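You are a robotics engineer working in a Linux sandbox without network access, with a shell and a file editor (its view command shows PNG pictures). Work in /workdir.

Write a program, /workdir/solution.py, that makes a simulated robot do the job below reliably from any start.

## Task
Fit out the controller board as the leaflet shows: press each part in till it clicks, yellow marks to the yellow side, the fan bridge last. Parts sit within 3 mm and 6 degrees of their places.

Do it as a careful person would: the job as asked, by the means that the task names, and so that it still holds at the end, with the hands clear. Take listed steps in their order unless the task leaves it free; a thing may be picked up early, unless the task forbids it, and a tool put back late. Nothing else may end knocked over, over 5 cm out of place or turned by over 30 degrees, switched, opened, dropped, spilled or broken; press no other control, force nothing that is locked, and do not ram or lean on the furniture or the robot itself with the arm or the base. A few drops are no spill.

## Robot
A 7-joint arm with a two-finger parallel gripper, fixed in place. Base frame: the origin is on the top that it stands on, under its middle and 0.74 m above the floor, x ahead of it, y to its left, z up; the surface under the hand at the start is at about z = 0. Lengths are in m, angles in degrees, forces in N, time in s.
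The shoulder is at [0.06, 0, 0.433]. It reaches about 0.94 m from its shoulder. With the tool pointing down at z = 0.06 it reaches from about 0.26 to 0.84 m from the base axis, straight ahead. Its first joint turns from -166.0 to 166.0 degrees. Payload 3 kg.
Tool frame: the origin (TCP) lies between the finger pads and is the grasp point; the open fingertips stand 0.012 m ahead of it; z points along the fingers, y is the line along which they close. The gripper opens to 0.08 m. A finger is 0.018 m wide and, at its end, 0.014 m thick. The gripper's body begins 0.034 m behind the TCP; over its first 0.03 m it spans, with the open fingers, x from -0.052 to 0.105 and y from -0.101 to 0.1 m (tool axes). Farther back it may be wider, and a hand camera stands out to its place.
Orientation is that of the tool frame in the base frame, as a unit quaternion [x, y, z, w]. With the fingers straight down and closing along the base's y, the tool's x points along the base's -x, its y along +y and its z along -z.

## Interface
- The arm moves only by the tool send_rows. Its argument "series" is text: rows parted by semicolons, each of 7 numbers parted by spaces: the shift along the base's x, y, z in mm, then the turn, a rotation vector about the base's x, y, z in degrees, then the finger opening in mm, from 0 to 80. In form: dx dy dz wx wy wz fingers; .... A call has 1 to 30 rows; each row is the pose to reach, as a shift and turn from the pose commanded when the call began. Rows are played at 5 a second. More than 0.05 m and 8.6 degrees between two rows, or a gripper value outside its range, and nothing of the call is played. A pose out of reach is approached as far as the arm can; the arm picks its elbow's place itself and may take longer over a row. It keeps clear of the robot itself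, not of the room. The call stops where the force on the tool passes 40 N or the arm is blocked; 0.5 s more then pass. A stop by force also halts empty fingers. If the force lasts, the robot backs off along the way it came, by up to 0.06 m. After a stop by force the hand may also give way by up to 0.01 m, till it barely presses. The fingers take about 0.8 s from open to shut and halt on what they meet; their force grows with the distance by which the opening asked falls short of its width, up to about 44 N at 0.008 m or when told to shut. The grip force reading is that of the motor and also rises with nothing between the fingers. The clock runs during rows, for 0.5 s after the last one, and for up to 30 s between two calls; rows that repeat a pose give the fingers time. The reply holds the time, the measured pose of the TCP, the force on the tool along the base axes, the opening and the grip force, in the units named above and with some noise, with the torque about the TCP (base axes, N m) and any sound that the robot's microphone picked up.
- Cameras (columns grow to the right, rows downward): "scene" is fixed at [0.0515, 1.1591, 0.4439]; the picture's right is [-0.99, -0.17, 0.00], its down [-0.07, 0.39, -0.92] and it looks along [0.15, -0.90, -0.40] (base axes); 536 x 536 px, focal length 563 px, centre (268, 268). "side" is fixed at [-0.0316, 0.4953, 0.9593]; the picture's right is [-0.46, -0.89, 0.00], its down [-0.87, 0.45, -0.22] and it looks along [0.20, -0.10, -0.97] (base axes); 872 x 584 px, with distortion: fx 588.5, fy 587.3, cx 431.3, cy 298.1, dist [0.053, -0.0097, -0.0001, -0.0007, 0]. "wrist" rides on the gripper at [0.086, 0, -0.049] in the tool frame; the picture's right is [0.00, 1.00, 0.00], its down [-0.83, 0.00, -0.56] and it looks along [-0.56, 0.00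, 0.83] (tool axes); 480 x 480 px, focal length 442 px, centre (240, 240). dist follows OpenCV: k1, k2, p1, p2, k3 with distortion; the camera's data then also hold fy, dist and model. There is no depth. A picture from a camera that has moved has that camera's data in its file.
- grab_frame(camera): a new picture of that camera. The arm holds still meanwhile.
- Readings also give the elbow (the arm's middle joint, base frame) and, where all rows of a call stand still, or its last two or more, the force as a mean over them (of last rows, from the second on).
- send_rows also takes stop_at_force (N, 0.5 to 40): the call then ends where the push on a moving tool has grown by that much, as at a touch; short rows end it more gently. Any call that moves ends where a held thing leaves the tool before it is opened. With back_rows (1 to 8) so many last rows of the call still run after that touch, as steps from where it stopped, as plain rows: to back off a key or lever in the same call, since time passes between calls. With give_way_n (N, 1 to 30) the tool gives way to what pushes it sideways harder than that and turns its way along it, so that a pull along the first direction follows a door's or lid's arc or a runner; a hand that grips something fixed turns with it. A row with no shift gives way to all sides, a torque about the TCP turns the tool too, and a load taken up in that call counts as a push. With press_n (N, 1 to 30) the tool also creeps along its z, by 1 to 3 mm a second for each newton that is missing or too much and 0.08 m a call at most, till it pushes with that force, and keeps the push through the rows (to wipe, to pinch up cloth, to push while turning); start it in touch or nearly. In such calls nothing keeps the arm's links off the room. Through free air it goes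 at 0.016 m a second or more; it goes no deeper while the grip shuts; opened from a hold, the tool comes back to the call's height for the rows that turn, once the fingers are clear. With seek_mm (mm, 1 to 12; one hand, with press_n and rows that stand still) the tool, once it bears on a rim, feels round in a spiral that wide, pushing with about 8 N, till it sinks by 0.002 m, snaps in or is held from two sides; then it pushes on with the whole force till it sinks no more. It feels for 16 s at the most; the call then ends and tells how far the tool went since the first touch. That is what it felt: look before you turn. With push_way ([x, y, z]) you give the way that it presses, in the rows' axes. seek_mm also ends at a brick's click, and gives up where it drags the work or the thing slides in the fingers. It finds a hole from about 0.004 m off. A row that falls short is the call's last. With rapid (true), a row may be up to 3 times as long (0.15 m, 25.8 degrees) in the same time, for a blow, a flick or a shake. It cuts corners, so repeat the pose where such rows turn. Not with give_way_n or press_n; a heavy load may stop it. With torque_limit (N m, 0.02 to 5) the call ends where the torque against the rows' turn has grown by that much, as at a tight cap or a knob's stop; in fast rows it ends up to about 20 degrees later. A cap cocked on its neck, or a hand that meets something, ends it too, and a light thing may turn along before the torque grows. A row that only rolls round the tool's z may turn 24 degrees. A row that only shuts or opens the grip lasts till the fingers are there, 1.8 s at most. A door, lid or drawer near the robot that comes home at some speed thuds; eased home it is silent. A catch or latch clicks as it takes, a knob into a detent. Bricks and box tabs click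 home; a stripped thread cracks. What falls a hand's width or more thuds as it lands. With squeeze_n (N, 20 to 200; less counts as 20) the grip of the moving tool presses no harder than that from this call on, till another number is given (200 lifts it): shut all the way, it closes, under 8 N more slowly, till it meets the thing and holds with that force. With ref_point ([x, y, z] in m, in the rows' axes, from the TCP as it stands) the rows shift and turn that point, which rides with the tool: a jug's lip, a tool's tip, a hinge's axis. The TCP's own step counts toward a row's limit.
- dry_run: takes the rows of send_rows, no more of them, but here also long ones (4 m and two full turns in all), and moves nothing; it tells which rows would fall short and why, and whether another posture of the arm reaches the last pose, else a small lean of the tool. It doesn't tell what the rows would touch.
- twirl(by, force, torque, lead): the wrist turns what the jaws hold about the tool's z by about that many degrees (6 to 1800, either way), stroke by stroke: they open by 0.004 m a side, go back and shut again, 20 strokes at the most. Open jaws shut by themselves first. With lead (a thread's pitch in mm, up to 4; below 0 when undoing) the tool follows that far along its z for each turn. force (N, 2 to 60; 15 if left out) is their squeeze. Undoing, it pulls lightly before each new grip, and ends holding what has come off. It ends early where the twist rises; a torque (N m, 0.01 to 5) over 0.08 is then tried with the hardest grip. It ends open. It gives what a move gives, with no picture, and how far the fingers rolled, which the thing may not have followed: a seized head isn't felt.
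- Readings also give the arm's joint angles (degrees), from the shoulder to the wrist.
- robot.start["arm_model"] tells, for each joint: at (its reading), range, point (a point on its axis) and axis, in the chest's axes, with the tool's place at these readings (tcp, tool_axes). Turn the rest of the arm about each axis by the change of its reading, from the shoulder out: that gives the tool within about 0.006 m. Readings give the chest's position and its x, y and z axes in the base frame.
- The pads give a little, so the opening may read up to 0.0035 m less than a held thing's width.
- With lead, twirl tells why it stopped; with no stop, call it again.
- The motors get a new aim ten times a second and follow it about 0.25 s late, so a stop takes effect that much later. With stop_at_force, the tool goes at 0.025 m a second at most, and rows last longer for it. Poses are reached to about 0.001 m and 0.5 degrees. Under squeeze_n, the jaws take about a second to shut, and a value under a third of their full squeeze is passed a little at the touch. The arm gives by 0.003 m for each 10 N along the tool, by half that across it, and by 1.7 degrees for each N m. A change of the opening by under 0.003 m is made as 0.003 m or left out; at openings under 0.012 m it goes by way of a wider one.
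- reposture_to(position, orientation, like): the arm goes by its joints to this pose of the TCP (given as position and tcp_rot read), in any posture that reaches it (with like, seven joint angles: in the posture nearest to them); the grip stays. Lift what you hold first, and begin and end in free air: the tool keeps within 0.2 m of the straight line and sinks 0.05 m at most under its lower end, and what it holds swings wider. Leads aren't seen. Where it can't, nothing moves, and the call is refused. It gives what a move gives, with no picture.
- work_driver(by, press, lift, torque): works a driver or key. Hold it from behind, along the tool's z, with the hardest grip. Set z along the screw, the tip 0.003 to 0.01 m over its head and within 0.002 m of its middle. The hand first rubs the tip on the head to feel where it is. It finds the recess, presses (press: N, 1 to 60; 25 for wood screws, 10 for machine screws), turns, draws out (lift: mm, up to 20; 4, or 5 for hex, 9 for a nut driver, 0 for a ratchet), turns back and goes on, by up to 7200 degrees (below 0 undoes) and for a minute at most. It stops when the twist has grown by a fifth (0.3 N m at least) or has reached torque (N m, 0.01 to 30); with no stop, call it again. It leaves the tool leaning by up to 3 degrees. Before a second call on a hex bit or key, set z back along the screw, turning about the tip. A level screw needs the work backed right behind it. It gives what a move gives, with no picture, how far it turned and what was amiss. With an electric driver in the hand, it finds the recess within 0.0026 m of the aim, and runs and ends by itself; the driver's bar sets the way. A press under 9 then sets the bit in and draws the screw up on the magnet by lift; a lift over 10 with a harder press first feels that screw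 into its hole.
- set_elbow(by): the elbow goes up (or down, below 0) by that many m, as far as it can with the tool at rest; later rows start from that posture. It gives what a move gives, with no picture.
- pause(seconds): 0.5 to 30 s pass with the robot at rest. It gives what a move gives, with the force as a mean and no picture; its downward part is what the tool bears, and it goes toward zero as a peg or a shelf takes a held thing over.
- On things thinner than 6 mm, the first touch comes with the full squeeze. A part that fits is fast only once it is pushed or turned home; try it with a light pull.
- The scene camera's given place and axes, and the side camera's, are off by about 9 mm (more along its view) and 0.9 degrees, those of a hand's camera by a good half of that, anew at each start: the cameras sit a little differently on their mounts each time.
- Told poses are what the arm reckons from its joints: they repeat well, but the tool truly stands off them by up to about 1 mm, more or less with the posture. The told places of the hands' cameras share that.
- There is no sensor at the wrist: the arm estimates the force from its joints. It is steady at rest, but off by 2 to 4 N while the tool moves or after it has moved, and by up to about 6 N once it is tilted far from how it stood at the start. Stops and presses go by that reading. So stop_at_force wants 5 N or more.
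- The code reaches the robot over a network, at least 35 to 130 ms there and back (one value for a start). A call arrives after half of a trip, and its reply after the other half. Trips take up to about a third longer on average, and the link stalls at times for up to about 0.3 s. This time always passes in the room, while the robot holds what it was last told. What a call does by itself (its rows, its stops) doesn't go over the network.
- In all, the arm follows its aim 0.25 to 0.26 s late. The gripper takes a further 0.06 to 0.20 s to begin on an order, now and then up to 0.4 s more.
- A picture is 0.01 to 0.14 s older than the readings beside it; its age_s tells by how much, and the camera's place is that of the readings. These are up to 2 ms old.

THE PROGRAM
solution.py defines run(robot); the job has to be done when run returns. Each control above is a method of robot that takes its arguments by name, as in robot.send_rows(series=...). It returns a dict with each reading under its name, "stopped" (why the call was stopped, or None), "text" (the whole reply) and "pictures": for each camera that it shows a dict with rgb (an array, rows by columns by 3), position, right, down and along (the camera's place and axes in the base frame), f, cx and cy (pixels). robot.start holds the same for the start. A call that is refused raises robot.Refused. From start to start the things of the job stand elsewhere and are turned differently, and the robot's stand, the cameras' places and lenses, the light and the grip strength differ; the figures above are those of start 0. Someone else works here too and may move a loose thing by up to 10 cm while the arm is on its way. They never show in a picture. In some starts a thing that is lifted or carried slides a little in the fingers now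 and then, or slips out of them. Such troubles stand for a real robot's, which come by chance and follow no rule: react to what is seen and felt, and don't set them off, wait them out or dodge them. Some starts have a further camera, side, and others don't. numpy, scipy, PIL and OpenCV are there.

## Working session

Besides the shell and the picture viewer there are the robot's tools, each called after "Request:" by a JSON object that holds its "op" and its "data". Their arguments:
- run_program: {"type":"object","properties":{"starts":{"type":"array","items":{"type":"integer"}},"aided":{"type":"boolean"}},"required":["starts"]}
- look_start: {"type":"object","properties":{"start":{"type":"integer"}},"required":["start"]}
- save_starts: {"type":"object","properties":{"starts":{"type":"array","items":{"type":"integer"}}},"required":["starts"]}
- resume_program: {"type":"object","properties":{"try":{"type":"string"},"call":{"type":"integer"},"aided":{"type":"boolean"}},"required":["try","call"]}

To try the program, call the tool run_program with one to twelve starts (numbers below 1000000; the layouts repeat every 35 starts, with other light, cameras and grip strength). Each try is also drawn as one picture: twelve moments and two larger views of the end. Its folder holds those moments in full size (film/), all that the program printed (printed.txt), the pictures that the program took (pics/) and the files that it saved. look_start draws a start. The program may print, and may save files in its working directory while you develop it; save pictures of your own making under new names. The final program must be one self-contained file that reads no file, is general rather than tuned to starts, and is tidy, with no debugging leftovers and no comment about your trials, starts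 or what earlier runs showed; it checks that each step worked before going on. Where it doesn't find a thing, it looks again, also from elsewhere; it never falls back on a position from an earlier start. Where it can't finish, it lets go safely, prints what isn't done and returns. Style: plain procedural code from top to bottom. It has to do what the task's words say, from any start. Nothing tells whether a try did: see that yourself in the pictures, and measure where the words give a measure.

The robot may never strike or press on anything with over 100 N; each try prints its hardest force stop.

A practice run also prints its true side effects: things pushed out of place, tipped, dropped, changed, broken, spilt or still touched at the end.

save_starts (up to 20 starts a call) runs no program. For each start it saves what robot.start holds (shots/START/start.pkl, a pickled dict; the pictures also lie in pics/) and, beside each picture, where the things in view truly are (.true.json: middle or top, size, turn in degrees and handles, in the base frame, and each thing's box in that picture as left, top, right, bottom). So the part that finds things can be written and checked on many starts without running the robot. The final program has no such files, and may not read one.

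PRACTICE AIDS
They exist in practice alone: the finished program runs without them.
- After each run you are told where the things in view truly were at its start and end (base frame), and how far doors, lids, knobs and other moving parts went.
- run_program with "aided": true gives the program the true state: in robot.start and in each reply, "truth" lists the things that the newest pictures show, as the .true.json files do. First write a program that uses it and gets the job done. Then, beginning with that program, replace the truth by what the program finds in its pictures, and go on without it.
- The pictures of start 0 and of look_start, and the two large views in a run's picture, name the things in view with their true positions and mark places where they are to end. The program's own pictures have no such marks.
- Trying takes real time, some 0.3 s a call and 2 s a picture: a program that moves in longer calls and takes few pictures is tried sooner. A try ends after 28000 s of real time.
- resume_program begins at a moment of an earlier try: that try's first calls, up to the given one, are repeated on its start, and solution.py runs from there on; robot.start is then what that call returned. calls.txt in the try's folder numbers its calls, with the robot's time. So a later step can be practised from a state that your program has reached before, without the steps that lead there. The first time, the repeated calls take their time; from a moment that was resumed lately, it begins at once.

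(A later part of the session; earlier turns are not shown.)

```bash
cd /workdir; cat src/s1_geometry.py src/s2_models.py
```

```text
"""Fit out the controller board: find the loose parts, stand them up, press them in, fan bridge last.

Lengths are in mm and angles in degrees. Poses are 4 x 4 matrices, often in stacks. The board frame has its origin on
the table under the middle of the controller, x along its lettering and z up. A part's frame has its origin in the
middle of the face that meets the socket, with the pins along -z and the yellow mark towards -y.
"""
import cv2
import numpy as np
from scipy.spatial.transform import Rotation

cv2.setNumThreads(1)


class Record:
    """A set of named values."""

    def __init__(self, **values):
        vars(self).update(values)


# ---------------------------------------------------------------------------------------------------------- geometry

def turn(vector):
    """Rotation matrices of rotation vectors."""
    flat = np.radians(np.reshape(vector, (-1, 3)))
    return Rotation.from_rotvec(flat).as_matrix().reshape(np.shape(vector) + (3,))


def turn_vector(matrix):
    return Rotation.from_matrix(matrix[..., :3, :3]).as_rotvec(degrees=True)


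def pose(rotation=np.eye(3), position=(0, 0, 0)):
    position = np.asarray(position, float)
    out = np.zeros(np.broadcast_shapes(rotation.shape[:-2], position.shape[:-1]) + (4, 4))
    out[..., :3, :3], out[..., :3, 3], out[..., 3, 3] = rotation, position, 1
    return out


def shift(x=0, y=0, z=0):
    return pose(position=np.stack(np.broadcast_arrays(x, y, z), -1))


def spin(x=0, y=0, z=0):
    return pose(turn(np.stack(np.broadcast_arrays(x, y, z), -1)))


def nudge(step):
    """The pose of a shift followed by a rotation vector."""
    return pose(turn(step[..., 3:6]), step[..., :3])


def invert(frame):
    back = np.swapaxes(frame[..., :3, :3], -1, -2)
    return pose(back, -(back @ frame[..., :3, 3:])[..., 0])


def apply(frame, points):
    return np.asarray(points, float) @ np.swapaxes(frame[..., :3, :3], -1, -2) + (
        frame[..., None, :3, 3] if np.ndim(points) > 1 else frame[..., :3, 3])


def length(vectors):
    return np.linalg.norm(vectors, axis=-1)


def angle_between(first, second):
    trace = (first[..., :3, :3] * second[..., :3, :3]).sum((-1, -2))
    return np.degrees(np.arccos(np.clip((trace - 1) / 2, -1, 1)))


def tilt_of(frames):
    """The angle of the frames' z axes from straight up."""
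    return np.degrees(np.arccos(np.clip(frames[..., 2, 2], -1, 1)))


def grid(*axes):
    """All combinations of the given values, one flat array for each argument."""
    return [values.ravel() for values in np.meshgrid(*axes, indexing='ij')]


def sphere_points(count):
    height = 1 - (2 * np.arange(count) + 1) / count
    around = np.arange(count) * np.pi * (3 - 5 ** 0.5)
    return np.c_[np.sqrt(1 - height ** 2) * np.cos(around), np.sqrt(1 - height ** 2) * np.sin(around), height]


def frame_along(direction):
    """Rotations whose z axes are the given unit vectors."""
    across = np.cross(direction, [0.36, 0.48, 0.8])
    across /= length(across)[..., None]
    return np.stack([across, np.cross(direction, across), direction], -1)


CORNERS = np.stack(grid((-1, 1), (-1, 1), (-1, 1)), 1)


def solids(limits, frame=np.eye(4)):
    """Boxes given as (x from, x to, y from, y to, z from, z to) in a frame, as their poses and half sizes."""
    limits = np.reshape(limits, (-1, 3, 2)).astype(float)
    return frame @ pose(position=limits.mean(2)), (limits[..., 1] - limits[..., 0]) / 2


def joined(*groups):
    return tuple(np.concatenate(items) for items in zip(*groups))


def box_corners(group):
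    return apply(group[0], CORNERS * group[1][:, None])


def separation(first, first_half, second, second_half):
    """The widest gap between pairs of boxes along their separating axes; below zero where they overlap."""
    axes = np.swapaxes(first[:, :3, :3], 1, 2)
    cosine, offset = axes @ second[:, :3, :3], (axes @ (second - first)[:, :3, 3:])[..., 0]
    size, a, b = abs(cosine), [1, 2, 0], [2, 0, 1]
    own = abs(offset) - first_half - (size * second_half[:, None]).sum(2)
    other = abs((offset[..., None] * cosine).sum(1)) - (first_half[..., None] * size).sum(1) - second_half
    crossed = (abs(offset[:, b, None] * cosine[:, a] - offset[:, a, None] * cosine[:, b])
               - first_half[:, a, None] * size[:, b] - first_half[:, b, None] * size[:, a]
               - second_half[:, None, a] * size[:, :, b] - second_half[:, None, b] * size[:, :, a])
    sine = np.sqrt(np.maximum(1 - cosine ** 2, 1e-9))
    crossed = np.where(sine > 0.03, crossed / sine, -1e9).max((1, 2))
    return np.maximum(np.maximum(own.max(1), other.max(1)), crossed)


def clearance(frames, body, obstacles, enough=10.0):
    """For each frame, the least gap between the body's boxes in that frame and the obstacles, up to enough."""
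    gaps, back = np.full(len(frames), float(enough)), invert(obstacles[0])

    def distances(points, which):
        return length(np.maximum(abs(apply(back[which], points)) - obstacles[1][which, None], 0))

    for box, half in zip(*body):
        live, reach = np.nonzero(gaps > -1)[0], length(half) + enough
        for chunk in np.array_split(live, len(live) // 1000 + 1) if len(live) else []:
            placed = frames[chunk] @ box
            middle = placed[:, :3, 3].mean(0, keepdims=True)
            around = np.nonzero(distances(middle, slice(None))[:, 0] < reach + length(placed[:, :3, 3] - middle).max())[0]
            near, index = np.nonzero(distances(placed[:, :3, 3], around) < reach)
            near = around[near]
            height = (abs(placed[index, 2, :3]) * half).sum(1) + (abs(back[near, :3, 2]) * obstacles[1][near]).sum(1)
            level = abs(placed[index, 2, 3] - obstacles[0][near, 2, 3]) < height + enough
            near, index = near[level], index[level]
            halves = np.broadcast_to(half, (len(index), 3))
            np.minimum.at(gaps, chunk[index], separation(placed[index], halves, obstacles[0][near], obstacles[1][near]))
    return gaps


# -------------------------------------------------------------------------------------- the board and parts as boxes

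# Colours relative to the kit's beige: the pale and the full end of each in (log red/green, log blue/green), the
# scatter about that line, and the mean and scatter of log brightness.
COLOURS = {'blue': (-0.17, 0.38, -0.78, 0.72, 0.10, -0.5, 0.6), 'red': (0.25, 0.08, 1.2, 0, 0.06, -0.5, 0.6),
           'green': (-0.3, -0.12, -0.75, -0.38, 0.05, -0.5, 0.5), 'purple': (0.08, 0.3, 0.33, 0.8, 0.05, -0.5, 0.6),
           'orange': (0.3, -0.2, 0.6, -0.58, 0.06, -0.3, 0.5), 'yellow': (0.05, -0.3, 0.13, -1.1, 0.06, -0.4, 0.55),
           'gold': (0.03, -0.15, 0.17, -0.7, 0.07, -0.5, 0.7), 'navy': (-0.1, 0.27, -0.28, 0.58, 0.06, -0.9, 0.4),
           'white': (-0.05, 0.1, 0, 0, 0.05, 0, 0.45), 'black': (-0.05, 0.1, 0, -0.02, 0.05, -1.1, 0.35),
           'slate': (-0.07, 0.13, -0.09, 0.16, 0.025, -0.65, 0.33), 'metal': (-0.06, 0.12, -0.03, 0.08, 0.04, -0.1, 0.7),
           'paper': (-0.04, 0.08, -0.03, 0.06, 0.025, 0.15, 0.25), 'kit': (-0.01, 0.01, 0, -0.01, 0.025, -0.1, 0.33),
           'table': (-0.08, 0.12, -0.09, 0.15, 0.025, -0.1, 0.22), 'dark': (-0.06, 0.13, -0.03, 0.08, 0.035, -0.75, 0.45),
           'pcb': (-0.2, -0.02, -0.65, -0.24, 0.05, -0.5, 0.4), 'label': (-0.05, 0.1, -0.03, 0.06, 0.04, 0, 0.7)}
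COLOUR_NAMES = list(COLOURS)
FLAT = [(90, 0), (90, 90), (90, 180), (90, 270)]


def box(colour, size_x, size_y, bottom, top, x=0.0, y=0.0, sharp=True):
    """A coloured box; one that isn't sharp stands in for a round shape, whose edges are not looked for."""
    limits = (x - size_x / 2, x + size_x / 2, y - size_y / 2, y + size_y / 2, bottom, top)
    return Record(colour=colour, limits=limits, sharp=sharp)


def module(board, top, size_x, size_y, row, pins, pitch):
    """A small circuit board with a yellow edge and two rows of pins."""
    return ([box(board, size_x, size_y, 2.5, 4.1), box('yellow', size_x + 0.2, 2.6, 2.5, 4.3, y=1.2 - size_y / 2),
             box('yellow', pins * pitch + 0.5 * (pins > 8), 2.5, 0, 2.5, y=-row),
             box('black', pins * pitch + 0.5 * (pins > 8), 2.5, 0, 2.5, y=row)] + top
            + [box('gold', 0.6, 0.6, -6, 0, (i - (pins - 1) / 2) * pitch, y) for i in range(pins) for y in (-row, row)])


def new_kind(boxes, sign, body, pins, keyed=False, tipping=None, slim=False, flat=False, lying=FLAT):
    """A kind of part. Sign is the colour that it is found by; body and pins are its bulk. Tipping is the lean from
    which it still settles on its pins, if it can stand on them. A slim part can go into its socket with the hand
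    leaning. A flat one is pressed in only when held by its broad faces, since it would fold over between the pads
    otherwise. Lying lists how it rests on its sides: by its tilt, and by its turn about its own z axis."""
    return Record(boxes=boxes, sign=sign, body=body, pins=pins, keyed=keyed, tipping=tipping, slim=slim, flat=flat,
                  lying=lying)


def driver(colour):
    sink = [box(colour, 14, 11.2, 4.1, 6.8, y=0.3)]
    sink += [box(colour, 1.25, 11.2, 6.8, 16, (i - 2.5) * 2.55, 0.3) for i in range(6)]
    return new_kind(module('white', sink, 20.2, 15.3, 6.35, 8, 2.54), colour,
                    [(-7, 7, -5.2, 5.4, 4.1, 16), (-10.1, 10.1, -7.6, 7.6, 0, 4.1)], [(-9.2, 9.2, -6.7, 6.7, -6, 0)],
                    keyed=True, tipping=14, lying=[(94, 90), (103, 270), (105, 0), (105, 180)])


def fuse(colour):
    boxes = [box(colour, 18.8, 4.7, 0, 10.8), box(colour, 19, 5.4, 10.8, 12.7)]
    boxes += [box('metal', 5.2, 0.6, -6.6, 0, x) for x in (-4.65, 4.65)]
    return new_kind(boxes, colour, [(-9.5, 9.5, -2.5, 2.5, 0, 12.7)], [(-7.3, 7.3, -0.3, 0.3, -6.6, 0)],
                    slim=True, flat=True)


def relay():
    boxes = [box('slate', 22.8, 15.5, 0, 21.9)]
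    boxes += [box('gold', 4.9, 0.6, -7.2, 0, x, y) for x in (-4.8, 4.8) for y in (-4.5, 4.5)]
    return new_kind(boxes, 'slate', [(-11.5, 11.5, -7.8, 7.8, 0, 22)], [(-7.3, 7.3, -4.8, 4.8, -7.2, 0)], tipping=4)


def radio():
    return new_kind(module('navy', [box('metal', 19.6, 15.5, 4.1, 9.8, y=1)], 24.8, 21.8, 9.5, 10, 2.2), 'yellow',
                    [(-9.8, 9.8, -6.8, 8.8, 4.1, 9.8), (-12.4, 12.4, -10.9, 10.9, 0, 4.1)],
                    [(-10.2, 10.2, -9.8, 9.8, -6, 0)], keyed=True, tipping=20)


def plug():
    boxes = [box('green', 20.6, 13.1, 0, 13.9), box('green', 17.7, 5.7, -6.8, 0),
             box('yellow', 20, 2.7, 13.5, 14.2, y=-5.25)]
    for x in (-7.6, -2.5, 2.5, 7.6):
        boxes += [box('white', 3.2, 3.2, 13.8, 14, x, 0.8, False), box('black', 3.2, 0.1, 3.4, 6.6, x, -6.55, False)]
    return new_kind(boxes, 'green', [(-10.3, 10.3, -6.5, 6.5, 0, 14)], [(-8.9, 8.9, -2.9, 2.9, -6.8, 0)],
                    keyed=True, tipping=4)


def memory_stick():
    boxes = [box('purple', 16.3, 7.6, 0, 26.7), box('metal', 12, 4.5, -8, 0),
             box('yellow', 12, 2.7, 17.1, 27.1, y=-2.75)]
    return new_kind(boxes, 'purple', [(-8.4, 8.4, -4, 4, 0, 27)], [(-6, 6, -2.3, 2.3, -8, 0)],
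                    keyed=True, tipping=0.5, slim=True)


def bridge():
    boxes = [box('black', 39.8, 39.8, 13, 23.5), box('orange', 41, 41, 9.2, 12.9, sharp=False)]
    for side in (-1, 1):
        boxes += [box('orange', 79, 17.9, 9.2, 13, side * 59.5), box('orange', 12, 12, 0, 9.2, side * 92, sharp=False),
                  box('orange', 5, 5, -8, 0, side * 92, sharp=False)]
    body = [(-20, 20, -20, 20, 13, 23.5), (-99, 99, -9, 9, 9, 13), (-13, 13, -23, 23, 9, 13), (-19, 19, -19, 19, 9, 13),
            (-99, -85, -7, 7, 0, 9), (85, 99, -7, 7, 0, 9)]
    return new_kind(boxes, 'orange', body, [(-95, -89, -3, 3, -8, 0), (89, 95, -3, 3, -8, 0)], slim=True,
                    lying=[(50, 90), (50, 270), (106, 90), (106, 270)])


KINDS = {'blue driver': driver('blue'), 'red driver': driver('red'), 'red fuse': fuse('red'), 'blue fuse': fuse('blue'),
         'radio': radio(), 'relay': relay(), 'memory stick': memory_stick(), 'plug': plug(), 'fan bridge': bridge()}

# The leaflet's steps in their order: the part and the middle of its seat.
STEPS = [('blue driver', -60, 32, 34.6), ('blue driver', -20, 32, 34.6), ('blue driver', 20, 32, 34.6),
         ('red driver', 60, 32, 34.6), ('red fuse', -70, -8, 34.6), ('blue fuse', -28, -8, 34.6),
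         ('radio', 68, -10, 34.6), ('relay', 18, -10, 34.6), ('memory stick', 52, -48, 34.6),
         ('plug', -68, -46, 34.6), ('plug', -24, -46, 34.6), ('fan bridge', 0, 32, 46)]

# Sockets: colour, size, size of a slot, the slots' offsets. The kit's holders are 5 mm larger and have the same slots.
SOCKETS = {'blue driver': ('dark', 25, 19.2, 20.6, 2.8, (-6.35, 6.35)),
           'red driver': ('dark', 25, 19.2, 20.6, 2.8, (-6.35, 6.35)),
           'red fuse': ('red', 22, 9, 16.4, 2.8, (0,)), 'blue fuse': ('blue', 22, 9, 16.4, 2.8, (0,)),
           'radio': ('dark', 27, 25.6, 22.6, 2.8, (-9.5, 9.5)), 'relay': ('dark', 25, 18, 16.4, 2.8, (-4.5, 4.5)),
           'memory stick': ('white', 18.2, 10.4, 14, 6.2, (0,)), 'plug': ('green', 24, 13, 20, 7.6, (0,))}
HOLDERS = [('blue driver', -255, -55), ('blue driver', -205, -55), ('blue driver', -155, -55), ('red driver', -255, 5),
           ('red fuse', -205, 5), ('blue fuse', -155, 5), ('relay', 155, 5), ('radio', 210, 5), ('plug', 155, -55),
           ('plug', 210, -55), ('memory stick', 262, -25)]
KIT_TOP, HOLDER_TOP, PCB_TOP = 12, 21.8, 25.6


def board_boxes():
    """The kit and the empty controller, from the bottom up."""
    boxes = [box('kit', 600, 220, 0, KIT_TOP, y=10), box('label', 122, 15, KIT_TOP, KIT_TOP + 0.1, y=-87, sharp=False)]
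    for x, y in zip(*grid((-1, 1), (-1, 1))):
        boxes += [box('orange', 23, 5, KIT_TOP, 20, x * 101.5, y * 72.5, sharp=False),
                  box('orange', 5, 20, KIT_TOP, 20, x * 110.5, y * 65, sharp=False)]
    boxes += [box('dark', 14, 14, KIT_TOP, HOLDER_TOP, x, 94, sharp=False) for x in (-277, -93)]
    for name, x, y in HOLDERS:
        _, size_x, size_y, slot_x, slot_y, rows = SOCKETS[name]
        boxes.append(box('dark', size_x + 5, size_y + 5, KIT_TOP, HOLDER_TOP, x, y))
        boxes += [box('black', slot_x, slot_y - 0.2, HOLDER_TOP - 0.1, HOLDER_TOP + 0.02, x, y + row) for row in rows]
    boxes += [box('metal', 216, 140, KIT_TOP, PCB_TOP - 0.2, sharp=False), box('pcb', 204, 126, PCB_TOP - 0.2, PCB_TOP)]
    for name, x, y, top in STEPS[:-1]:
        colour, size_x, size_y, slot_x, slot_y, rows = SOCKETS[name]
        keyed = KINDS[name].keyed
        if 'driver' in name:
            boxes.append(box(KINDS[name].sign, size_x + 6, size_y + 6, PCB_TOP, PCB_TOP + 0.1, x, y, sharp=False))
        boxes.append(box(colour, size_x, size_y, PCB_TOP, top, x, y))
        boxes += [box('black', slot_x, slot_y, top - 0.1, top + 0.02, x, y + row)
                  for row in rows if row >= 0 or not keyed]
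        if keyed:
            boxes.append(box('yellow', slot_x + 0.2, 2.5, PCB_TOP + 1, top + 0.1, x, y - size_y / 2 + 1.15))
    return boxes + [box('dark', 14, 14, PCB_TOP, 46, x, 32, sharp=False) for x in (-92, 92)]


def make_model(boxes, spacing):
    """Boxes as arrays, with points along their edges."""
    limits = np.array([item.limits for item in boxes], float)
    low, high = limits[:, 0::2], limits[:, 1::2]
    owners, points, ways = [], [], []
    for index, axis, first, second in zip(*grid(np.arange(len(boxes)), (0, 1, 2), (0, 1), (0, 1))):
        size = np.roll(high[index] - low[index], -axis)
        if boxes[index].sharp and size[0] > 1.4 and (first or size[1] > 0.3) and (second or size[2] > 0.3):
            count = max(1, round(size[0] / spacing / (1 + size[0] / 150)))
            share = np.c_[(np.arange(count) + 0.5) / count, np.full(count, first), np.full(count, second)]
            points.append(low[index] + np.roll(share * size, axis, 1))
            owners += [index] * count
            ways += [axis] * count
    return Record(low=low, high=high, colours=np.array([COLOUR_NAMES.index(item.colour) for item in boxes]),
                  edges=np.vstack(points), owners=np.array(owners), ways=np.eye(3)[ways],
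                  corners=box_corners(solids(limits)))


def cast(model, origins, rays):
    """How far along each ray the model is met, which box (-1 for none), and the axis of the face."""
    steep = (1 / np.where(abs(rays) < 1e-9, 1e-9, rays)).astype(np.float32).T[..., None]
    origins = np.atleast_2d(origins).T[..., None]
    first = (model.low.T[:, None] - origins).astype(np.float32) * steep
    second = (model.high.T[:, None] - origins).astype(np.float32) * steep
    entries = np.minimum(first, second)
    entry = entries.max(0)
    entry[(entry > np.maximum(first, second).min(0)) | (entry <= 0)] = 1e9
    each, nearest = np.arange(len(entry)), entry.argmin(1)
    distance = entry[each, nearest]
    return distance, np.where(distance < 1e9, nearest, -1), entries[:, each, nearest].argmax(0)
```

```bash
cd /workdir; cat src/s3_arm.py src/s4_edges.py
```

```text
# --------------------------------------------------------------------------------------------------- arm and obstacles

world = Record()
CAMERA = pose(np.array([[0, 1, 0], [-0.8265, 0, -0.563], [-0.563, 0, 0.8265]]).T, (86, 0, -48.6))
HAND_BODY = solids([(-22, 22, -102, 102, -104, -34), (-32, 32, -102, 102, -104, -60), (-53, -20, -19, 19, -95, -46.3),
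                    (70, 99.5, -18, 18, -70, -53), (20, 105, -18, 18, -110, -62), (-65, 65, -75, 75, -160, -104),
                    (-58, 58, -58, 58, -290, -160)])
STAND = solids([(-202, 145, -140, 220, 53, 102), (-100, 140, -65, 65, 100, 500), (-100, 115, -103, 103, 100, 500)])
TABLE = solids([(-2000, 2000, -2000, 2000, -100, 0)])


def fingers(opening):
    half = opening / 2
    return solids([(-9, 9, half, half + 15, -7, 12), (-9, 9, -half - 15, -half, -7, 12),
                   (-11, 11, half + 5, half + 26, -34, -7), (-11, 11, -half - 26, -half - 5, -34, -7)])


def hand(opening):
    return joined(fingers(opening), HAND_BODY)


def part_solids(part, frame=None):
    return solids(part.kind.body + part.kind.pins, part.pose if frame is None else frame)


def obstacles(without=None):
    """Everything that the hand has to keep clear of, in the base frame."""
    parts = [part for part in world.parts if part is not without and (part.sure or part.merit > 20)]
    return joined(TABLE, STAND, *world.furniture, *map(part_solids, parts))


def tool_pose(heading, tilt):
    """The tool pointing down with its camera towards the heading, then tilted so that the camera rises."""
    return spin(z=heading) @ spin(180) @ spin(y=tilt)


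def forward(joints):
    """Tool poses for rows of joint angles, with the joints' points and axes."""
    arm, frame, points, axes = world.arm, pose(position=np.zeros((len(joints), 3))), [], []
    for angles, point, axis in zip((joints - arm.at).T, arm.points, arm.axes):
        points.append(apply(frame, point))
        axes.append(frame[:, :3, :3] @ axis)
        rotation = turn(angles[:, None] * axis)
        frame = frame @ pose(rotation, point - rotation @ point)
    return frame @ arm.tool, np.stack(points, 1), np.stack(axes, 1)


def first_postures(targets):
    bearing = np.degrees(np.arctan2(targets[:, 1, 3], targets[:, 0, 3] - world.arm.points[0, 0]))
    heading = np.degrees(np.arctan2(targets[:, 1, 0] + targets[:, 0, 1], targets[:, 0, 0] - targets[:, 1, 1]))
    joints = np.tile([0, 25, 0, 120, 0, 55, 0.0], (len(targets), 1))
    joints[:, 0], joints[:, 6] = bearing, (405 - heading + bearing) % 360 - 225
    return joints


def inverse(targets, near=None):
    """Joint angles for tool poses, with the elbow up as far as the joints allow, and whether each pose is reached."""
    joints = first_postures(targets) if near is None else near
    low, high = world.arm.range.T + [[3], [-3]]
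    for step in range(36):
        frames, points, axes = forward(joints)
        error = np.c_[(targets - frames)[:, :3, 3] / 5, turn_vector(targets @ invert(frames))]
        error *= np.minimum(1, 25 / (length(error)[:, None] + 1e-9))
        slopes = np.concatenate([np.radians(np.cross(axes, frames[:, None, :3, 3] - points)) / 5, axes], 2)
        free = slopes * np.where((joints <= low) | (joints >= high), 0.02, 1)[..., None]
        relax = -0.3 * joints * (np.arange(7) == 2) * (step < 27)
        wanted = error - (relax[..., None] * slopes).sum(1)
        change = free @ np.linalg.solve(np.swapaxes(free, 1, 2) @ slopes + 0.002 * np.eye(6), wanted[..., None])
        joints = np.clip(joints + relax + change[..., 0], low, high)
    return joints, length(error) < 0.1


def forearm_clearance(joints):
    _, points, _ = forward(joints)
    elbow, wrist = points[:, 3], points[:, 5]
    frames = pose(frame_along((elbow - wrist) / length(elbow - wrist)[:, None]), wrist)
    return clearance(frames, solids([(-65, 65, -65, 65, -65, 450)]), joined(TABLE, *world.furniture))


def reachable(targets):
    """Which tool poses the arm can take without its forearm meeting anything, and its joint angles there."""
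    if not len(targets):
        return np.zeros(0, bool), np.zeros((0, 7))
    joints, reached = inverse(targets)
    return reached & (forearm_clearance(joints) > 5), joints


def tool_now():
    return pose(Rotation.from_quat(world.reply['tcp_rot']).as_matrix(), 1000 * np.array(world.reply['position']))


def opening_now():
    return 1000 * world.reply['gripper_width']


def joints_now():
    return np.array(world.reply['joint angles'])


def rows_text(start, poses, opening):
    rows = np.c_[(poses - start)[:, :3, 3], turn_vector(poses @ invert(start)), np.full(len(poses), opening)]
    return ';'.join(' '.join(f'{value:.3f}' for value in row) for row in rows)


def send(series, **options):
    """Plays rows and counts the clicks heard, less parts that pop out. False if the call was stopped or fell short."""
    world.reply = world.robot.send_rows(series=series, **options)
    world.clicks += world.reply['text'].count('snap') - world.reply['text'].count('pop')
    trace_reply() #D
    return not world.reply['stopped'] and 'out of reach' not in world.reply['text']


def follow(poses, opening=None, **options):
    """Takes the tool through the poses. False if a call was stopped or fell short."""
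    start, world.opening = tool_now(), world.opening if opening is None else opening
    while len(poses):
        count = min(30, np.argmax(np.r_[angle_between(poses, start) > 170, True]))
        if not send(rows_text(start, poses[:count], world.opening), **options):
            return False
        start, poses = poses[count - 1], poses[count:]
    return True


def straight(start, end, step=40.0):
    offset, rotation = (end - start)[:3, 3], turn_vector(end @ invert(start))
    count = max(1, int(np.ceil(max(length(offset) / step, length(rotation) / 7.5))))
    share = np.arange(1, count + 1)[:, None] / count
    return pose(turn(share * rotation) @ start[:3, :3], start[:3, 3] + share * offset)


def move(target, step=40.0, opening=None, **options):
    return follow(straight(tool_now(), target, step), opening, **options)


def set_fingers(opening, **options):
    """Moves the fingers with the tool at rest and returns the opening that they come to."""
    follow(np.array([tool_now()] * 2), opening, **options)
    return opening_now()


def between(postures, step):
    """Postures on the straight ways through the given ones, with no joint turning more than a step at a time."""
    return np.concatenate([np.linspace(first, last, 2 + int((abs(last - first) / step).max()))[1:]
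                           for first, last in zip(postures, postures[1:])])


def route(end, body):
    """The postures of a clear way to a pose: direct if possible, else raised or by way of a place over the board."""
    start, ends = tool_now(), np.array([joints_now(), inverse(end[None])[0][0]])
    blocks, best = obstacles(world.held), (-3, None)
    for rise, inward in ((0, 0), (30, 0), (60, 0), (80, 0.4), (130, 0.3), (150, 0.7), (220, 1)):
        stops = np.array([start, end])
        stops[:, :3, 3] += inward * (world.board - stops)[:, :3, 3] * [1, 1, 0] + [0, 0, rise]
        stops[:, 2, 3] = np.minimum(stops[:, 2, 3], max(start[2, 3], end[2, 3], 300))
        raised = inverse(stops, ends)[0]
        for used in ([1], [0], [0, 1]) if rise else [[]]:
            postures = np.vstack([ends[0], raised[used], ends[1]])
            joints = between(postures, 2)
            tools = forward(joints)[0]
            dip = min(start[2, 3], end[2, 3], 120) - tools[:, 2, 3].min()
            gap = min(clearance(tools, body, blocks).min(), forearm_clearance(joints).min(), 14 - dip)
            if gap > best[0] + 1:
                best = gap, postures
            if gap > 8:
                return postures
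    return best[1]


def take_posture(joints, tool):
    """Goes to a tool pose by the joints or, where that is refused, by rows along the same way."""
    try:
        world.reply = world.robot.reposture_to(position=list(tool[:3, 3] / 1000), like=list(joints),
                                               orientation=list(Rotation.from_matrix(tool[:3, :3]).as_quat()))
    except world.robot.Refused:
        note('  refused', str(__import__('sys').exc_info()[1])[:150], joints_now().round(), joints.round(), tool_now()[:3, 3].round(), tool[:3, 3].round()) #D
        way = [tool_now(), *forward(between([joints_now(), joints], 4))[0][:-1], tool, tool]
        return follow(np.concatenate([straight(first, last) for first, last in zip(way, way[1:])]))
    trace_reply() #D
    if abs(joints_now() - joints)[:4].max() > 20: note('! posture', joints.round(), joints_now().round()) #D
    return not world.reply['stopped']


def travel(target, opening=None):
    """Goes through free air to the target. It goes by the joints, so that the elbow stays where it's planned."""
    body = hand(opening_now() if opening is None else opening)
    if world.held:
        body = joined(body, part_solids(world.held, world.held.in_hand))
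    postures = route(target, body)
    if postures is None and move(shift(z=40) @ tool_now(), stop_at_force=15):
        note('! no route') #D
        postures = route(target, body)
    if postures is None:
        return False
    if opening is not None and abs(opening - opening_now()) > 1:
        set_fingers(opening)
    stops = between(postures, np.array([70] * 6 + [200]))
    return all(take_posture(joints, tool) for joints, tool in zip(stops, [*forward(stops)[0][:-1], target]))


def connect(robot):
    model, chest = robot.start['arm_model'], 1000 * np.array(robot.start['chest position'])
    axes = np.array(model['axis'])
    world.arm = Record(at=np.array(model['at']), range=np.array(model['range']), axes=axes / length(axes)[:, None],
                       points=1000 * np.array(model['point']) + chest,
                       tool=pose(Rotation.from_matrix(np.array(model['tool_axes']).T).as_matrix(),
                                 1000 * np.array(model['tcp']) + chest))
    world.arm.range[0] = np.clip(world.arm.range[0], -120, 120)  # farther round, the elbow meets the camera's pole
    world.robot, world.reply, world.opening, world.clicks = robot, robot.start, 80, 0
    world.failures, world.laid = [], 0
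    world.board, world.camera_error, world.furniture, world.parts, world.held = tool_now(), np.eye(4), [], [], None


# ------------------------------------------------------------------------------------------- fitting models to edges

def project(picture, points):
    return points[..., :2] / np.maximum(points[..., 2:], 1) * picture.focal + picture.centre


def camera_of(picture):
    return picture.told @ world.camera_error


def seen_from(picture, frame):
    return invert(camera_of(picture)) @ frame


def paint(image, picture, boxes, value):
    """Fills the outlines of boxes, given by their corners in the camera's frame."""
    for corners in boxes:
        ahead, behind = corners[corners[:, 2] > 10], corners[corners[:, 2] <= 10]
        if len(ahead):
            share = (ahead[:, None, 2:] - 10) / (ahead[:, None, 2:] - behind[:, 2:])
            cut = (ahead[:, None] + share * (behind - ahead[:, None])).reshape(-1, 3)
            outline = cv2.convexHull(np.round(project(picture, np.vstack([ahead, cut])) * 4).astype(np.int32))
            cv2.fillConvexPoly(image, outline, value, shift=2)


def visible_edges(model, picture, frame):
    """The edge points that should show in the picture: their numbers, pixels and normals."""
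    points = apply(frame, model.edges)
    pixels = project(picture, points)
    column, row = np.clip(pixels, 0, len(picture.hidden) - 1).astype(int).T
    free = (points[:, 2] > 30) & (picture.hidden[row, column] == 0)
    if picture.relief is not None:
        free &= apply(camera_of(picture), points)[:, 2] > picture.relief[row, column]
    index = np.nonzero(free)[0]
    points, pixels = points[index], pixels[index]
    tangents = project(picture, points + 0.1 * model.ways[index] @ frame[:3, :3].T) - pixels
    normals = tangents[:, ::-1] * [1, -1] / (length(tangents)[:, None] + 1e-9)
    sides = [np.c_[(pixels + side * normals - picture.centre) / picture.focal, np.ones(len(index))] @ frame[:3, :3]
             for side in (-0.7, 0.7)]
    depths, boxes, faces = np.stack([cast(model, invert(frame)[:3, 3], rays) for rays in sides], 1)
    colours = np.where(boxes < 0, -1, model.colours[boxes.astype(int)])
    differ = (colours[0] != colours[1]) | (faces[0] != faces[1]) | (abs(depths[0] - depths[1]) > 2)
    shown = (boxes == model.owners[index]).any(0) & (abs(depths.min(0) - points[:, 2]) < 1.4) & differ
    return index[shown], pixels[shown], normals[shown]


def match_edges(model, picture, frame, reach):
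    """Looks across each of the model's edges, about reach pixels far, for the edge in the picture."""
    index, pixels, normals = visible_edges(model, picture, frame)
    if not len(index):
        return Record(picture=picture, points=np.zeros((0, 3)), pixels=pixels, normals=normals, weights=np.zeros(0))
    steps = np.arange(-np.ceil(2.5 * reach) - 1.5, np.ceil(2.5 * reach) + 1.6, 0.5)
    samples = (pixels[:, None] + steps[:, None] * normals[:, None]).astype(np.float32)
    profile = cv2.remap(picture.image, samples, None, cv2.INTER_LINEAR, borderMode=cv2.BORDER_REPLICATE)
    slope = length(profile[:, 2:] - profile[:, :-2])
    strength = (slope / (slope + 0.06 * length(profile[:, 1:-1]) + 5))[:, 1:-1] ** 2
    peaks = (slope[:, 1:-1] >= slope[:, 2:]) & (slope[:, 1:-1] > slope[:, :-2])
    merit = peaks * strength * np.exp(-0.5 * (steps[2:-2] / reach) ** 2)
    each, best = np.arange(len(index)), merit.argmax(1)
    before, top, after = (slope[each, best + i] for i in range(3))
    offsets = steps[best + 2] + np.clip(0.25 * (before - after) / np.minimum(before - 2 * top + after, -1e-6), -1, 1)
    return Record(picture=picture, points=model.edges[index], pixels=pixels + offsets[:, None] * normals,
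                  normals=normals, weights=strength[each, best] * (merit.max(1) > 0.01))


def solve(matches, frames_of, values, spread, reach):
    """One robust least-squares step. frames_of(values) gives the model's pose in each camera, and the values are
    expected within spread of zero. Returns the values and a quality from 0 to about 0.5."""
    def misses(trial):
        return np.concatenate([((project(m.picture, apply(frame, m.points)) - m.pixels) * m.normals).sum(1)
                               for m, frame in zip(matches, frames_of(trial))])

    weights, miss = np.concatenate([m.weights for m in matches]), misses(values)
    slopes = np.stack([(misses(values + 1e-3 * unit) - miss) / 1e-3 for unit in np.eye(len(values))], 1)
    prior, step = np.asarray(spread, float) ** -2, np.zeros(len(values))
    for _ in range(4):
        trust = weights / (1 + ((miss + slopes @ step) / (0.6 * reach)) ** 2) ** 2 / reach
        step = -np.linalg.solve(slopes.T @ (trust[:, None] * slopes) + np.diag(prior),
                                slopes.T @ (trust * miss) + prior * values)
    return values + step, (weights * np.exp(-((miss + slopes @ step) / 1.0) ** 2)).sum() / (len(weights) + 10)


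def fit_edges(model, pictures, frame, spread, reaches, pivot=np.eye(4)):
    """Moves a model about a pivot, by about spread in the pivot's axes, till its edges lie on those in the pictures."""
    seen, back = [seen_from(picture, frame @ pivot) for picture in pictures], invert(pivot)

    def frames_of(trial):
        return np.array(seen) @ (nudge(trial) @ back)

    values, quality = np.zeros(6), 0
    for reach in reaches:
        matches = [match_edges(model, picture, at, reach) for picture, at in zip(pictures, frames_of(values))]
        values, quality = solve(matches, frames_of, values, spread, reach)
    return frame @ pivot @ nudge(values) @ back, quality


def edge_field(picture):
    """How strongly, and which way, the colour changes at each pixel. Times edge_weights, it tells how well an edge fits."""
    across, down = (cv2.Sobel(picture.image, cv2.CV_32F, *order, scale=0.125) for order in ((1, 0), (0, 1)))
    field = np.dstack([(across * across).sum(2), (across * down).sum(2), (down * down).sum(2)])
    field /= (field[..., 0] + field[..., 2] + (0.06 * length(picture.image) + 5) ** 2)[..., None]
    return cv2.GaussianBlur(field, (0, 0), 1.2) * (picture.hidden == 0)[..., None]


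def edge_weights(normals):
    x, y = normals.T
    return np.c_[x * x - y * y, 4 * x * y, y * y - x * x]


def slide_onto_edges(model, picture, frame, radius):
    """Slides a model across the picture, by up to radius pixels, to where its edges agree best with those seen."""
    field = np.pad(edge_field(picture), ((radius, radius), (radius, radius), (0, 0)))
    seen, size = seen_from(picture, frame), 2 * radius + 1
    _, pixels, normals = visible_edges(model, picture, seen)
    merit = np.zeros((size, size))
    for (column, row), weights in zip(np.round(pixels).astype(int), edge_weights(normals)):
        merit += field[row:row + size, column:column + size] @ weights
    row, column = np.degrees((np.array(np.unravel_index(merit.argmax(), merit.shape)) - radius) / picture.focal)
    return camera_of(picture) @ spin(-row, column) @ seen
```

```bash
cd /workdir; cat src/s5_pictures.py src/s6_colours.py
```

```text
# ------------------------------------------------------------------------------------- taking pictures, finding the board

BOARD = make_model(board_boxes(), 2.5)


def plain_picture(shot):
    axes = Rotation.from_matrix(np.array([shot['right'], shot['down'], shot['along']]).T).as_matrix()
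    return Record(told=pose(axes, 1000 * np.array(shot['position'])), focal=shot['f'],
                  centre=np.array([shot['cx'], shot['cy']]) - 0.5, hidden=np.zeros(shot['rgb'].shape[:2], np.uint8),
                  image=cv2.GaussianBlur(shot['rgb'].astype(np.float32), (0, 0), 0.7), evidence=None, relief=None)


def read_picture(shot):
    """A picture of the hand's camera, with the tool's pose, and with the fingers and the border marked as hidden."""
    picture = plain_picture(shot)
    picture.tool = pose(picture.told[:3, :3] @ CAMERA[:3, :3].T, tool_now()[:3, 3])
    picture.told = picture.tool @ CAMERA
    paint(picture.hidden, picture, apply(seen_from(picture, picture.tool), box_corners(fingers(opening_now()))), 1)
    picture.hidden = cv2.dilate(picture.hidden, np.ones((9, 9)), borderValue=1)
    return picture


def take_picture():
    return read_picture(world.robot.grab_frame(camera='wrist')['pictures']['wrist'])


def look_at(point, distances, taken=(), apart=30, tilts=(34, 17, 0, 50), headings=np.arange(0, 360, 20), slant=1.0):
    """A picture of a point from a pose that is quickly reached, looks down steeply (as far as slant asks for that) and
    looks in another direction than the pictures already taken. None if there is no such pose."""
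    distance, tilt, heading = grid(distances, tilts, headings)
    poses = pose(position=point) @ tool_pose(heading, tilt) @ pose(CAMERA[:3, :3]) @ shift(z=-distance) @ invert(CAMERA)
    sight = (poses @ CAMERA)[:, :3, 2]
    behind_stand = clearance(pose(frame_along(-sight), point), solids([(-12, 12, -12, 12, 0, 300)]), STAND) < 0
    cost = 3 * slant * abs(tilt - tilts[0]) + 2 * abs(distance - distances[0]) + 200 * behind_stand
    for picture in taken:
        cost = cost + 12 * np.maximum(0, apart - np.degrees(np.arccos(np.clip(sight @ picture.told[:3, 2], -1, 1))))
    clear = clearance(poses, hand(80), obstacles(), 12) >= 12
    poses, cost = poses[clear], cost[clear]
    able, joints = reachable(poses)
    cost = cost + abs(joints - joints_now()).max(1, initial=0) + 2 * np.maximum(0, abs(joints[:, 2]) - 15)
    for index in np.nonzero(able)[0][np.argsort(cost[able])][:9:2]:
        if travel(poses[index], 80):
            return take_picture()
    return None


def on_level(picture, pixels, height):
    """Where the rays through these pixels meet a level plane."""
    camera = camera_of(picture)
    rays = np.c_[(pixels - picture.centre) / picture.focal, np.ones(len(pixels))] @ camera[:3, :3].T
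    return camera[:3, 3] + rays * (height - camera[2, 3]) / np.minimum(rays[:, 2:], -0.05)


def green_patches(picture):
    """Large green patches as they would lie at the controller's height: middle, heading and sizes, largest first."""
    red, green, blue = np.moveaxis(cv2.blur(picture.image, (3, 3)) + 8, 2, 0)
    mask = ((green > 1.2 * red) & (green > 1.03 * blue)).astype(np.uint8)
    outlines = cv2.findContours(cv2.morphologyEx(mask, cv2.MORPH_CLOSE, np.ones((5, 5))), cv2.RETR_EXTERNAL,
                                cv2.CHAIN_APPROX_SIMPLE)[0]
    patches = []
    for outline in sorted(outlines, key=cv2.contourArea, reverse=True)[:4]:
        middle, size, heading = cv2.minAreaRect(on_level(picture, outline[:, 0], PCB_TOP)[:, :2].astype(np.float32))
        if min(size) > 30 and 250 < length(middle) < 900:
            patches.append(Record(middle=np.r_[middle, 0], heading=heading + 90 * (size[1] > size[0]),
                                  misfit=abs(max(size) - 204) + abs(min(size) - 126)))
    return sorted(patches, key=lambda patch: patch.misfit)


def board_in(picture, guess, radius=24):
    """The board's pose as this one picture shows it, and the quality of the fit."""
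    guess = slide_onto_edges(BOARD, picture, guess, radius)
    return fit_edges(BOARD, [picture], guess, [6, 6, 6, 1, 1, 1.5], [4, 3, 2, 1.5, 1])


def find_board():
    """Looks down from high up, first where the scene camera shows green and then ever farther to both sides, till the
    controller is recognised. Gives that picture."""
    scene = plain_picture(world.robot.grab_frame(camera='scene')['pictures']['scene'])
    bearings = np.degrees(np.arctan2(*tool_now()[1::-1, 3])) + np.array([0, 35, -35, 70, -70])
    radius, bearing = grid((480, 620), bearings[abs(bearings) < 110])
    move(shift(z=max(0, 340 - tool_now()[2, 3])) @ tool_now())
    for point in [patch.middle for patch in green_patches(scene)[:1]] + list((spin(z=bearing) @ shift(radius))[:, :3, 3]):
        picture = look_at(point, (480,), tilts=(34, 25), slant=5)
        for _ in range(3):
            patches = green_patches(picture) if picture else []
            if not patches:
                break
            if patches[0].misfit < 25:
                fits = [board_in(picture, pose(turn([0, 0, patches[0].heading + way]), patches[0].middle), 10)
                        for way in (0, 180)]
                frame, quality = max(fits, key=lambda fit: fit[1])
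                if quality > 0.25:
                    world.board = frame
                    return picture
            if length((patches[0].middle - picture.told[:3, 3])[:2]) < 30:
                break
            picture = look_at(patches[0].middle, (480,), tilts=(34, 25), slant=5)
    return None


def calibrate(picture, matches):
    """Adds a picture of the board to those matched so far, and finds from them all how the camera really sits on the
    hand and where the board lies."""
    frame, quality = board_in(picture, world.board)
    if quality < 0.2:
        return
    matches.append(match_edges(BOARD, picture, seen_from(picture, frame), 1))
    level = pose(turn([0, 0, turn_vector(world.board)[2]]), world.board[:3, 3] * [1, 1, 0])
    values = np.r_[world.camera_error[:3, 3], turn_vector(world.camera_error), np.zeros(6)]
    for reach in (40, 20, 8, 3, 1.5, 1):
        values, _ = solve(matches, lambda v: [invert(m.picture.told @ nudge(v)) @ level @ nudge(v[6:]) for m in matches],
                          values, [6, 6, 6, 0.6, 0.6, 0.6, 20, 20, 0.3, 0.05, 0.05, 3], reach)
    world.camera_error, world.board = nudge(values), level @ nudge(values[6:])


def board_solids():
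    limits = [item.limits for item in board_boxes() if item.colour not in ('black', 'yellow', 'label')]
    return solids(limits, world.board)


def overview(aside=0):
    """Overlapping pictures of the kit and the table round it, from its nearer end on."""
    points = apply(world.board, [(x + aside, 20 - 2 * aside, 0) for x in (-330, -200, -70, 60, 190, 300)])
    if length(points[-1] - tool_now()[:3, 3]) < length(points[0] - tool_now()[:3, 3]):
        points = points[::-1]
    headings = turn_vector(world.board)[2] + np.array([0, 90, 180, 270, 20, 70, 110, 160, 200, 250, 290, 340])
    pictures = [look_at(point, (400, 360, 320), tilts=(34, 22, 46, 10), headings=headings, slant=3) for point in points]
    return [picture for picture in pictures if picture]


def learn_scene():
    """Finds the board and calibrates the camera on it. Gives the pictures of the overview, or None."""
    matches, picture = [], find_board()
    if not picture:
        return None
    calibrate(picture, matches)
    unseen_room = solids([(620, 2000, 50, 2000, 0, 2000)], world.board)
    world.furniture = [board_solids(), leaflet_solids(world.board @ shift(y=150), 320), unseen_room]
    pictures, close = overview(), []
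    for _ in range(3):
        picture = look_at(apply(world.board, (0, 0, PCB_TOP)), (210,), close, 55, tilts=(0,))
        close += [picture] if picture else []
    for picture in pictures + close:
        calibrate(picture, matches)
    world.furniture[0] = board_solids()
    return pictures if len(matches) > 3 else None


def leaflet_solids(foot, half_width):
    return solids([(-half_width, half_width, 0, 200, 0, 285)], foot @ spin(-19))


# ------------------------------------------------------------------------------------------------ evidence of colours

EDGE = COLOUR_NAMES.index('paper') + 1
VIVID = slice(COLOUR_NAMES.index('yellow'))
GREYS = slice(COLOUR_NAMES.index('white'), EDGE)
UNDER_STAND = solids([(-208, 151, -146, 226, 0, 60)])


def expected_colours(picture):
    """The colour that each pixel would have without the loose parts."""
    labels = np.full(picture.hidden.shape, COLOUR_NAMES.index('table'), np.uint8)
    for corners, colour in zip(apply(seen_from(picture, world.board), BOARD.corners), BOARD.colours):
        paint(labels, picture, [corners], int(colour))
    return labels


def is_ground(labels):
    return (labels == COLOUR_NAMES.index('kit')) | (labels == COLOUR_NAMES.index('table'))


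def learn_white(pictures):
    kit = [picture.image[(expected_colours(picture) == COLOUR_NAMES.index('kit')) & (picture.hidden == 0)]
           for picture in pictures]
    world.white = np.median(np.vstack(kit), 0).astype(np.float32)


def colour_likelihoods(picture, labels):
    """The log likelihood of each colour at each pixel, with soft shadows evened out."""
    logs = np.log(picture.image / world.white + 0.06)
    red, blue, light = logs[..., 0] - logs[..., 1], logs[..., 2] - logs[..., 1], logs.mean(2)
    ground = is_ground(labels) & (picture.hidden == 0) & (abs(red + 0.04) < 0.11) & (abs(blue - 0.07) < 0.14)
    shade = np.zeros_like(light)
    for tolerance in (0.8, 0.4, 0.25):
        weights = (ground & (abs(light - shade) < tolerance)).astype(np.float32)
        total, count = (cv2.blur(cv2.blur(values, (99, 99)), (99, 99)) for values in (weights * light, weights))
        shade = (total + 0.01 * total.sum() / (count.sum() + 1)) / (count + 0.01)
    maps = []
    for red_0, blue_0, red_1, blue_1, scatter, mean, spread in COLOURS.values():
        way_red, way_blue = red_1 - red_0, blue_1 - blue_0
        span = (way_red ** 2 + way_blue ** 2) ** 0.5
        share = np.clip(((red - red_0) * way_red + (blue - blue_0) * way_blue) / span ** 2, 0, 1)
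        miss = ((red - red_0 - share * way_red) ** 2 + (blue - blue_0 - share * way_blue) ** 2) / scatter ** 2
        miss += ((light - shade - mean) / spread) ** 2
        maps.append(-4 * np.log1p(miss / 6) - float(np.log(scatter * (2.5 * scatter + span) * spread)))
    return np.array(maps)


def evidence_of(picture):
    """For each colour of the parts, how much better than the empty scene it explains each pixel (-50 to 50). One more
    layer tells of edges that the empty scene doesn't have."""
    if picture.evidence is None:
        labels, shadow = expected_colours(picture), np.zeros_like(picture.hidden)
        for mask, boxes in ((picture.hidden, (STAND[0], STAND[1] + 2)), (shadow, UNDER_STAND)):
            paint(mask, picture, apply(invert(camera_of(picture)), box_corners(boxes)), 1)
        maps = colour_likelihoods(picture, labels)
        empty, near = maps.max(0) - 2.5, np.ones((5, 5))
        for colour in np.unique(labels):
            empty = np.where(cv2.dilate((labels == colour).astype(np.uint8), near), np.maximum(empty, maps[colour]), empty)
        evidence = np.clip(20 * (maps[:EDGE] - empty), -50, 50)
        evidence[VIVID] = [cv2.erode(layer, np.ones((3, 3))) for layer in evidence[VIVID]]
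        plain = is_ground(labels) & (cv2.dilate(labels, near) == cv2.erode(labels, near))
        evidence[GREYS] = np.where(plain, evidence[GREYS], np.minimum(evidence[GREYS], 0))
        slope = sum(cv2.Sobel(picture.image, cv2.CV_32F, *order, scale=0.125) ** 2 for order in ((1, 0), (0, 1))).sum(2)
        slope = cv2.GaussianBlur(slope / (slope + (0.025 * length(picture.image) + 2) ** 2), (0, 0), 0.8)
        picture.evidence = (np.concatenate([evidence, [(70 * slope - 20) * np.where(plain, 1, 0.3)]])
                            * (picture.hidden == 0)).astype(np.int8)
        picture.evidence[VIVID.stop:, shadow > 0] = 0
    return picture.evidence


def layer_at(picture, layer, points):
    """The values of a picture's layer at points of the base frame; zero where they are out of view."""
    pixels = project(picture, apply(invert(camera_of(picture)), points))
    column, row = np.moveaxis(np.clip(pixels + 0.5, 0, len(layer) - 1).astype(int), -1, 0)
    return layer[row, column] * (picture.hidden[row, column] == 0)


def find_leaflet(pictures):
    """The middle of the leaflet's foot: paper shows just above that line, and none before or beside it."""
    along = np.arange(-200, 201, 20)
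    points = [(x, y, max(0, 2.9 * y), np.sign(y)) for x in along for y in (-14, -4, 1.5, 3)]
    points = np.array(points + [(side * x, y, 2.9 * y, -1) for side in (-1, 1) for x in (220, 240, 270) for y in (1, 6)])
    paper = [np.clip(evidence_of(picture)[COLOUR_NAMES.index('paper')], -15, 30) for picture in pictures]
    foot = world.board @ shift(y=195)
    for size in (1, 0.25):
        x, y, heading = grid(np.arange(-200, 201, 40) * size, np.arange(-75, 76, 5) * size, np.arange(-18, 19, 2) * size)
        feet = foot @ shift(x, y) @ spin(z=heading)
        values = sum(layer_at(picture, layer, apply(feet, points[:, :3])) @ points[:, 3]
                     for picture, layer in zip(pictures, paper))
        foot = feet[(values - 0.3 * abs(x) * size).argmax()]
    return foot if values.max() > 600 else None


def cloth_solids(pictures):
    """Low boxes wherever the pictures agree on something large and blue."""
    x, y = grid(np.arange(-640, 641, 20), np.arange(-300, 301, 20))
    votes, points = np.zeros(len(x)), apply(world.board, np.c_[x, y, np.full(len(x), 15)])
    for picture in pictures:
        blue = (evidence_of(picture)[COLOUR_NAMES.index('blue')] > 10).astype(np.uint8)
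        votes += layer_at(picture, 3.0 * cv2.morphologyEx(blue, cv2.MORPH_OPEN, np.ones((30, 30))) - 2, points)
    return solids([(u - 10, u + 10, v - 10, v + 10, 0, 32) for u, v in zip(x[votes > 0], y[votes > 0])], world.board)
```

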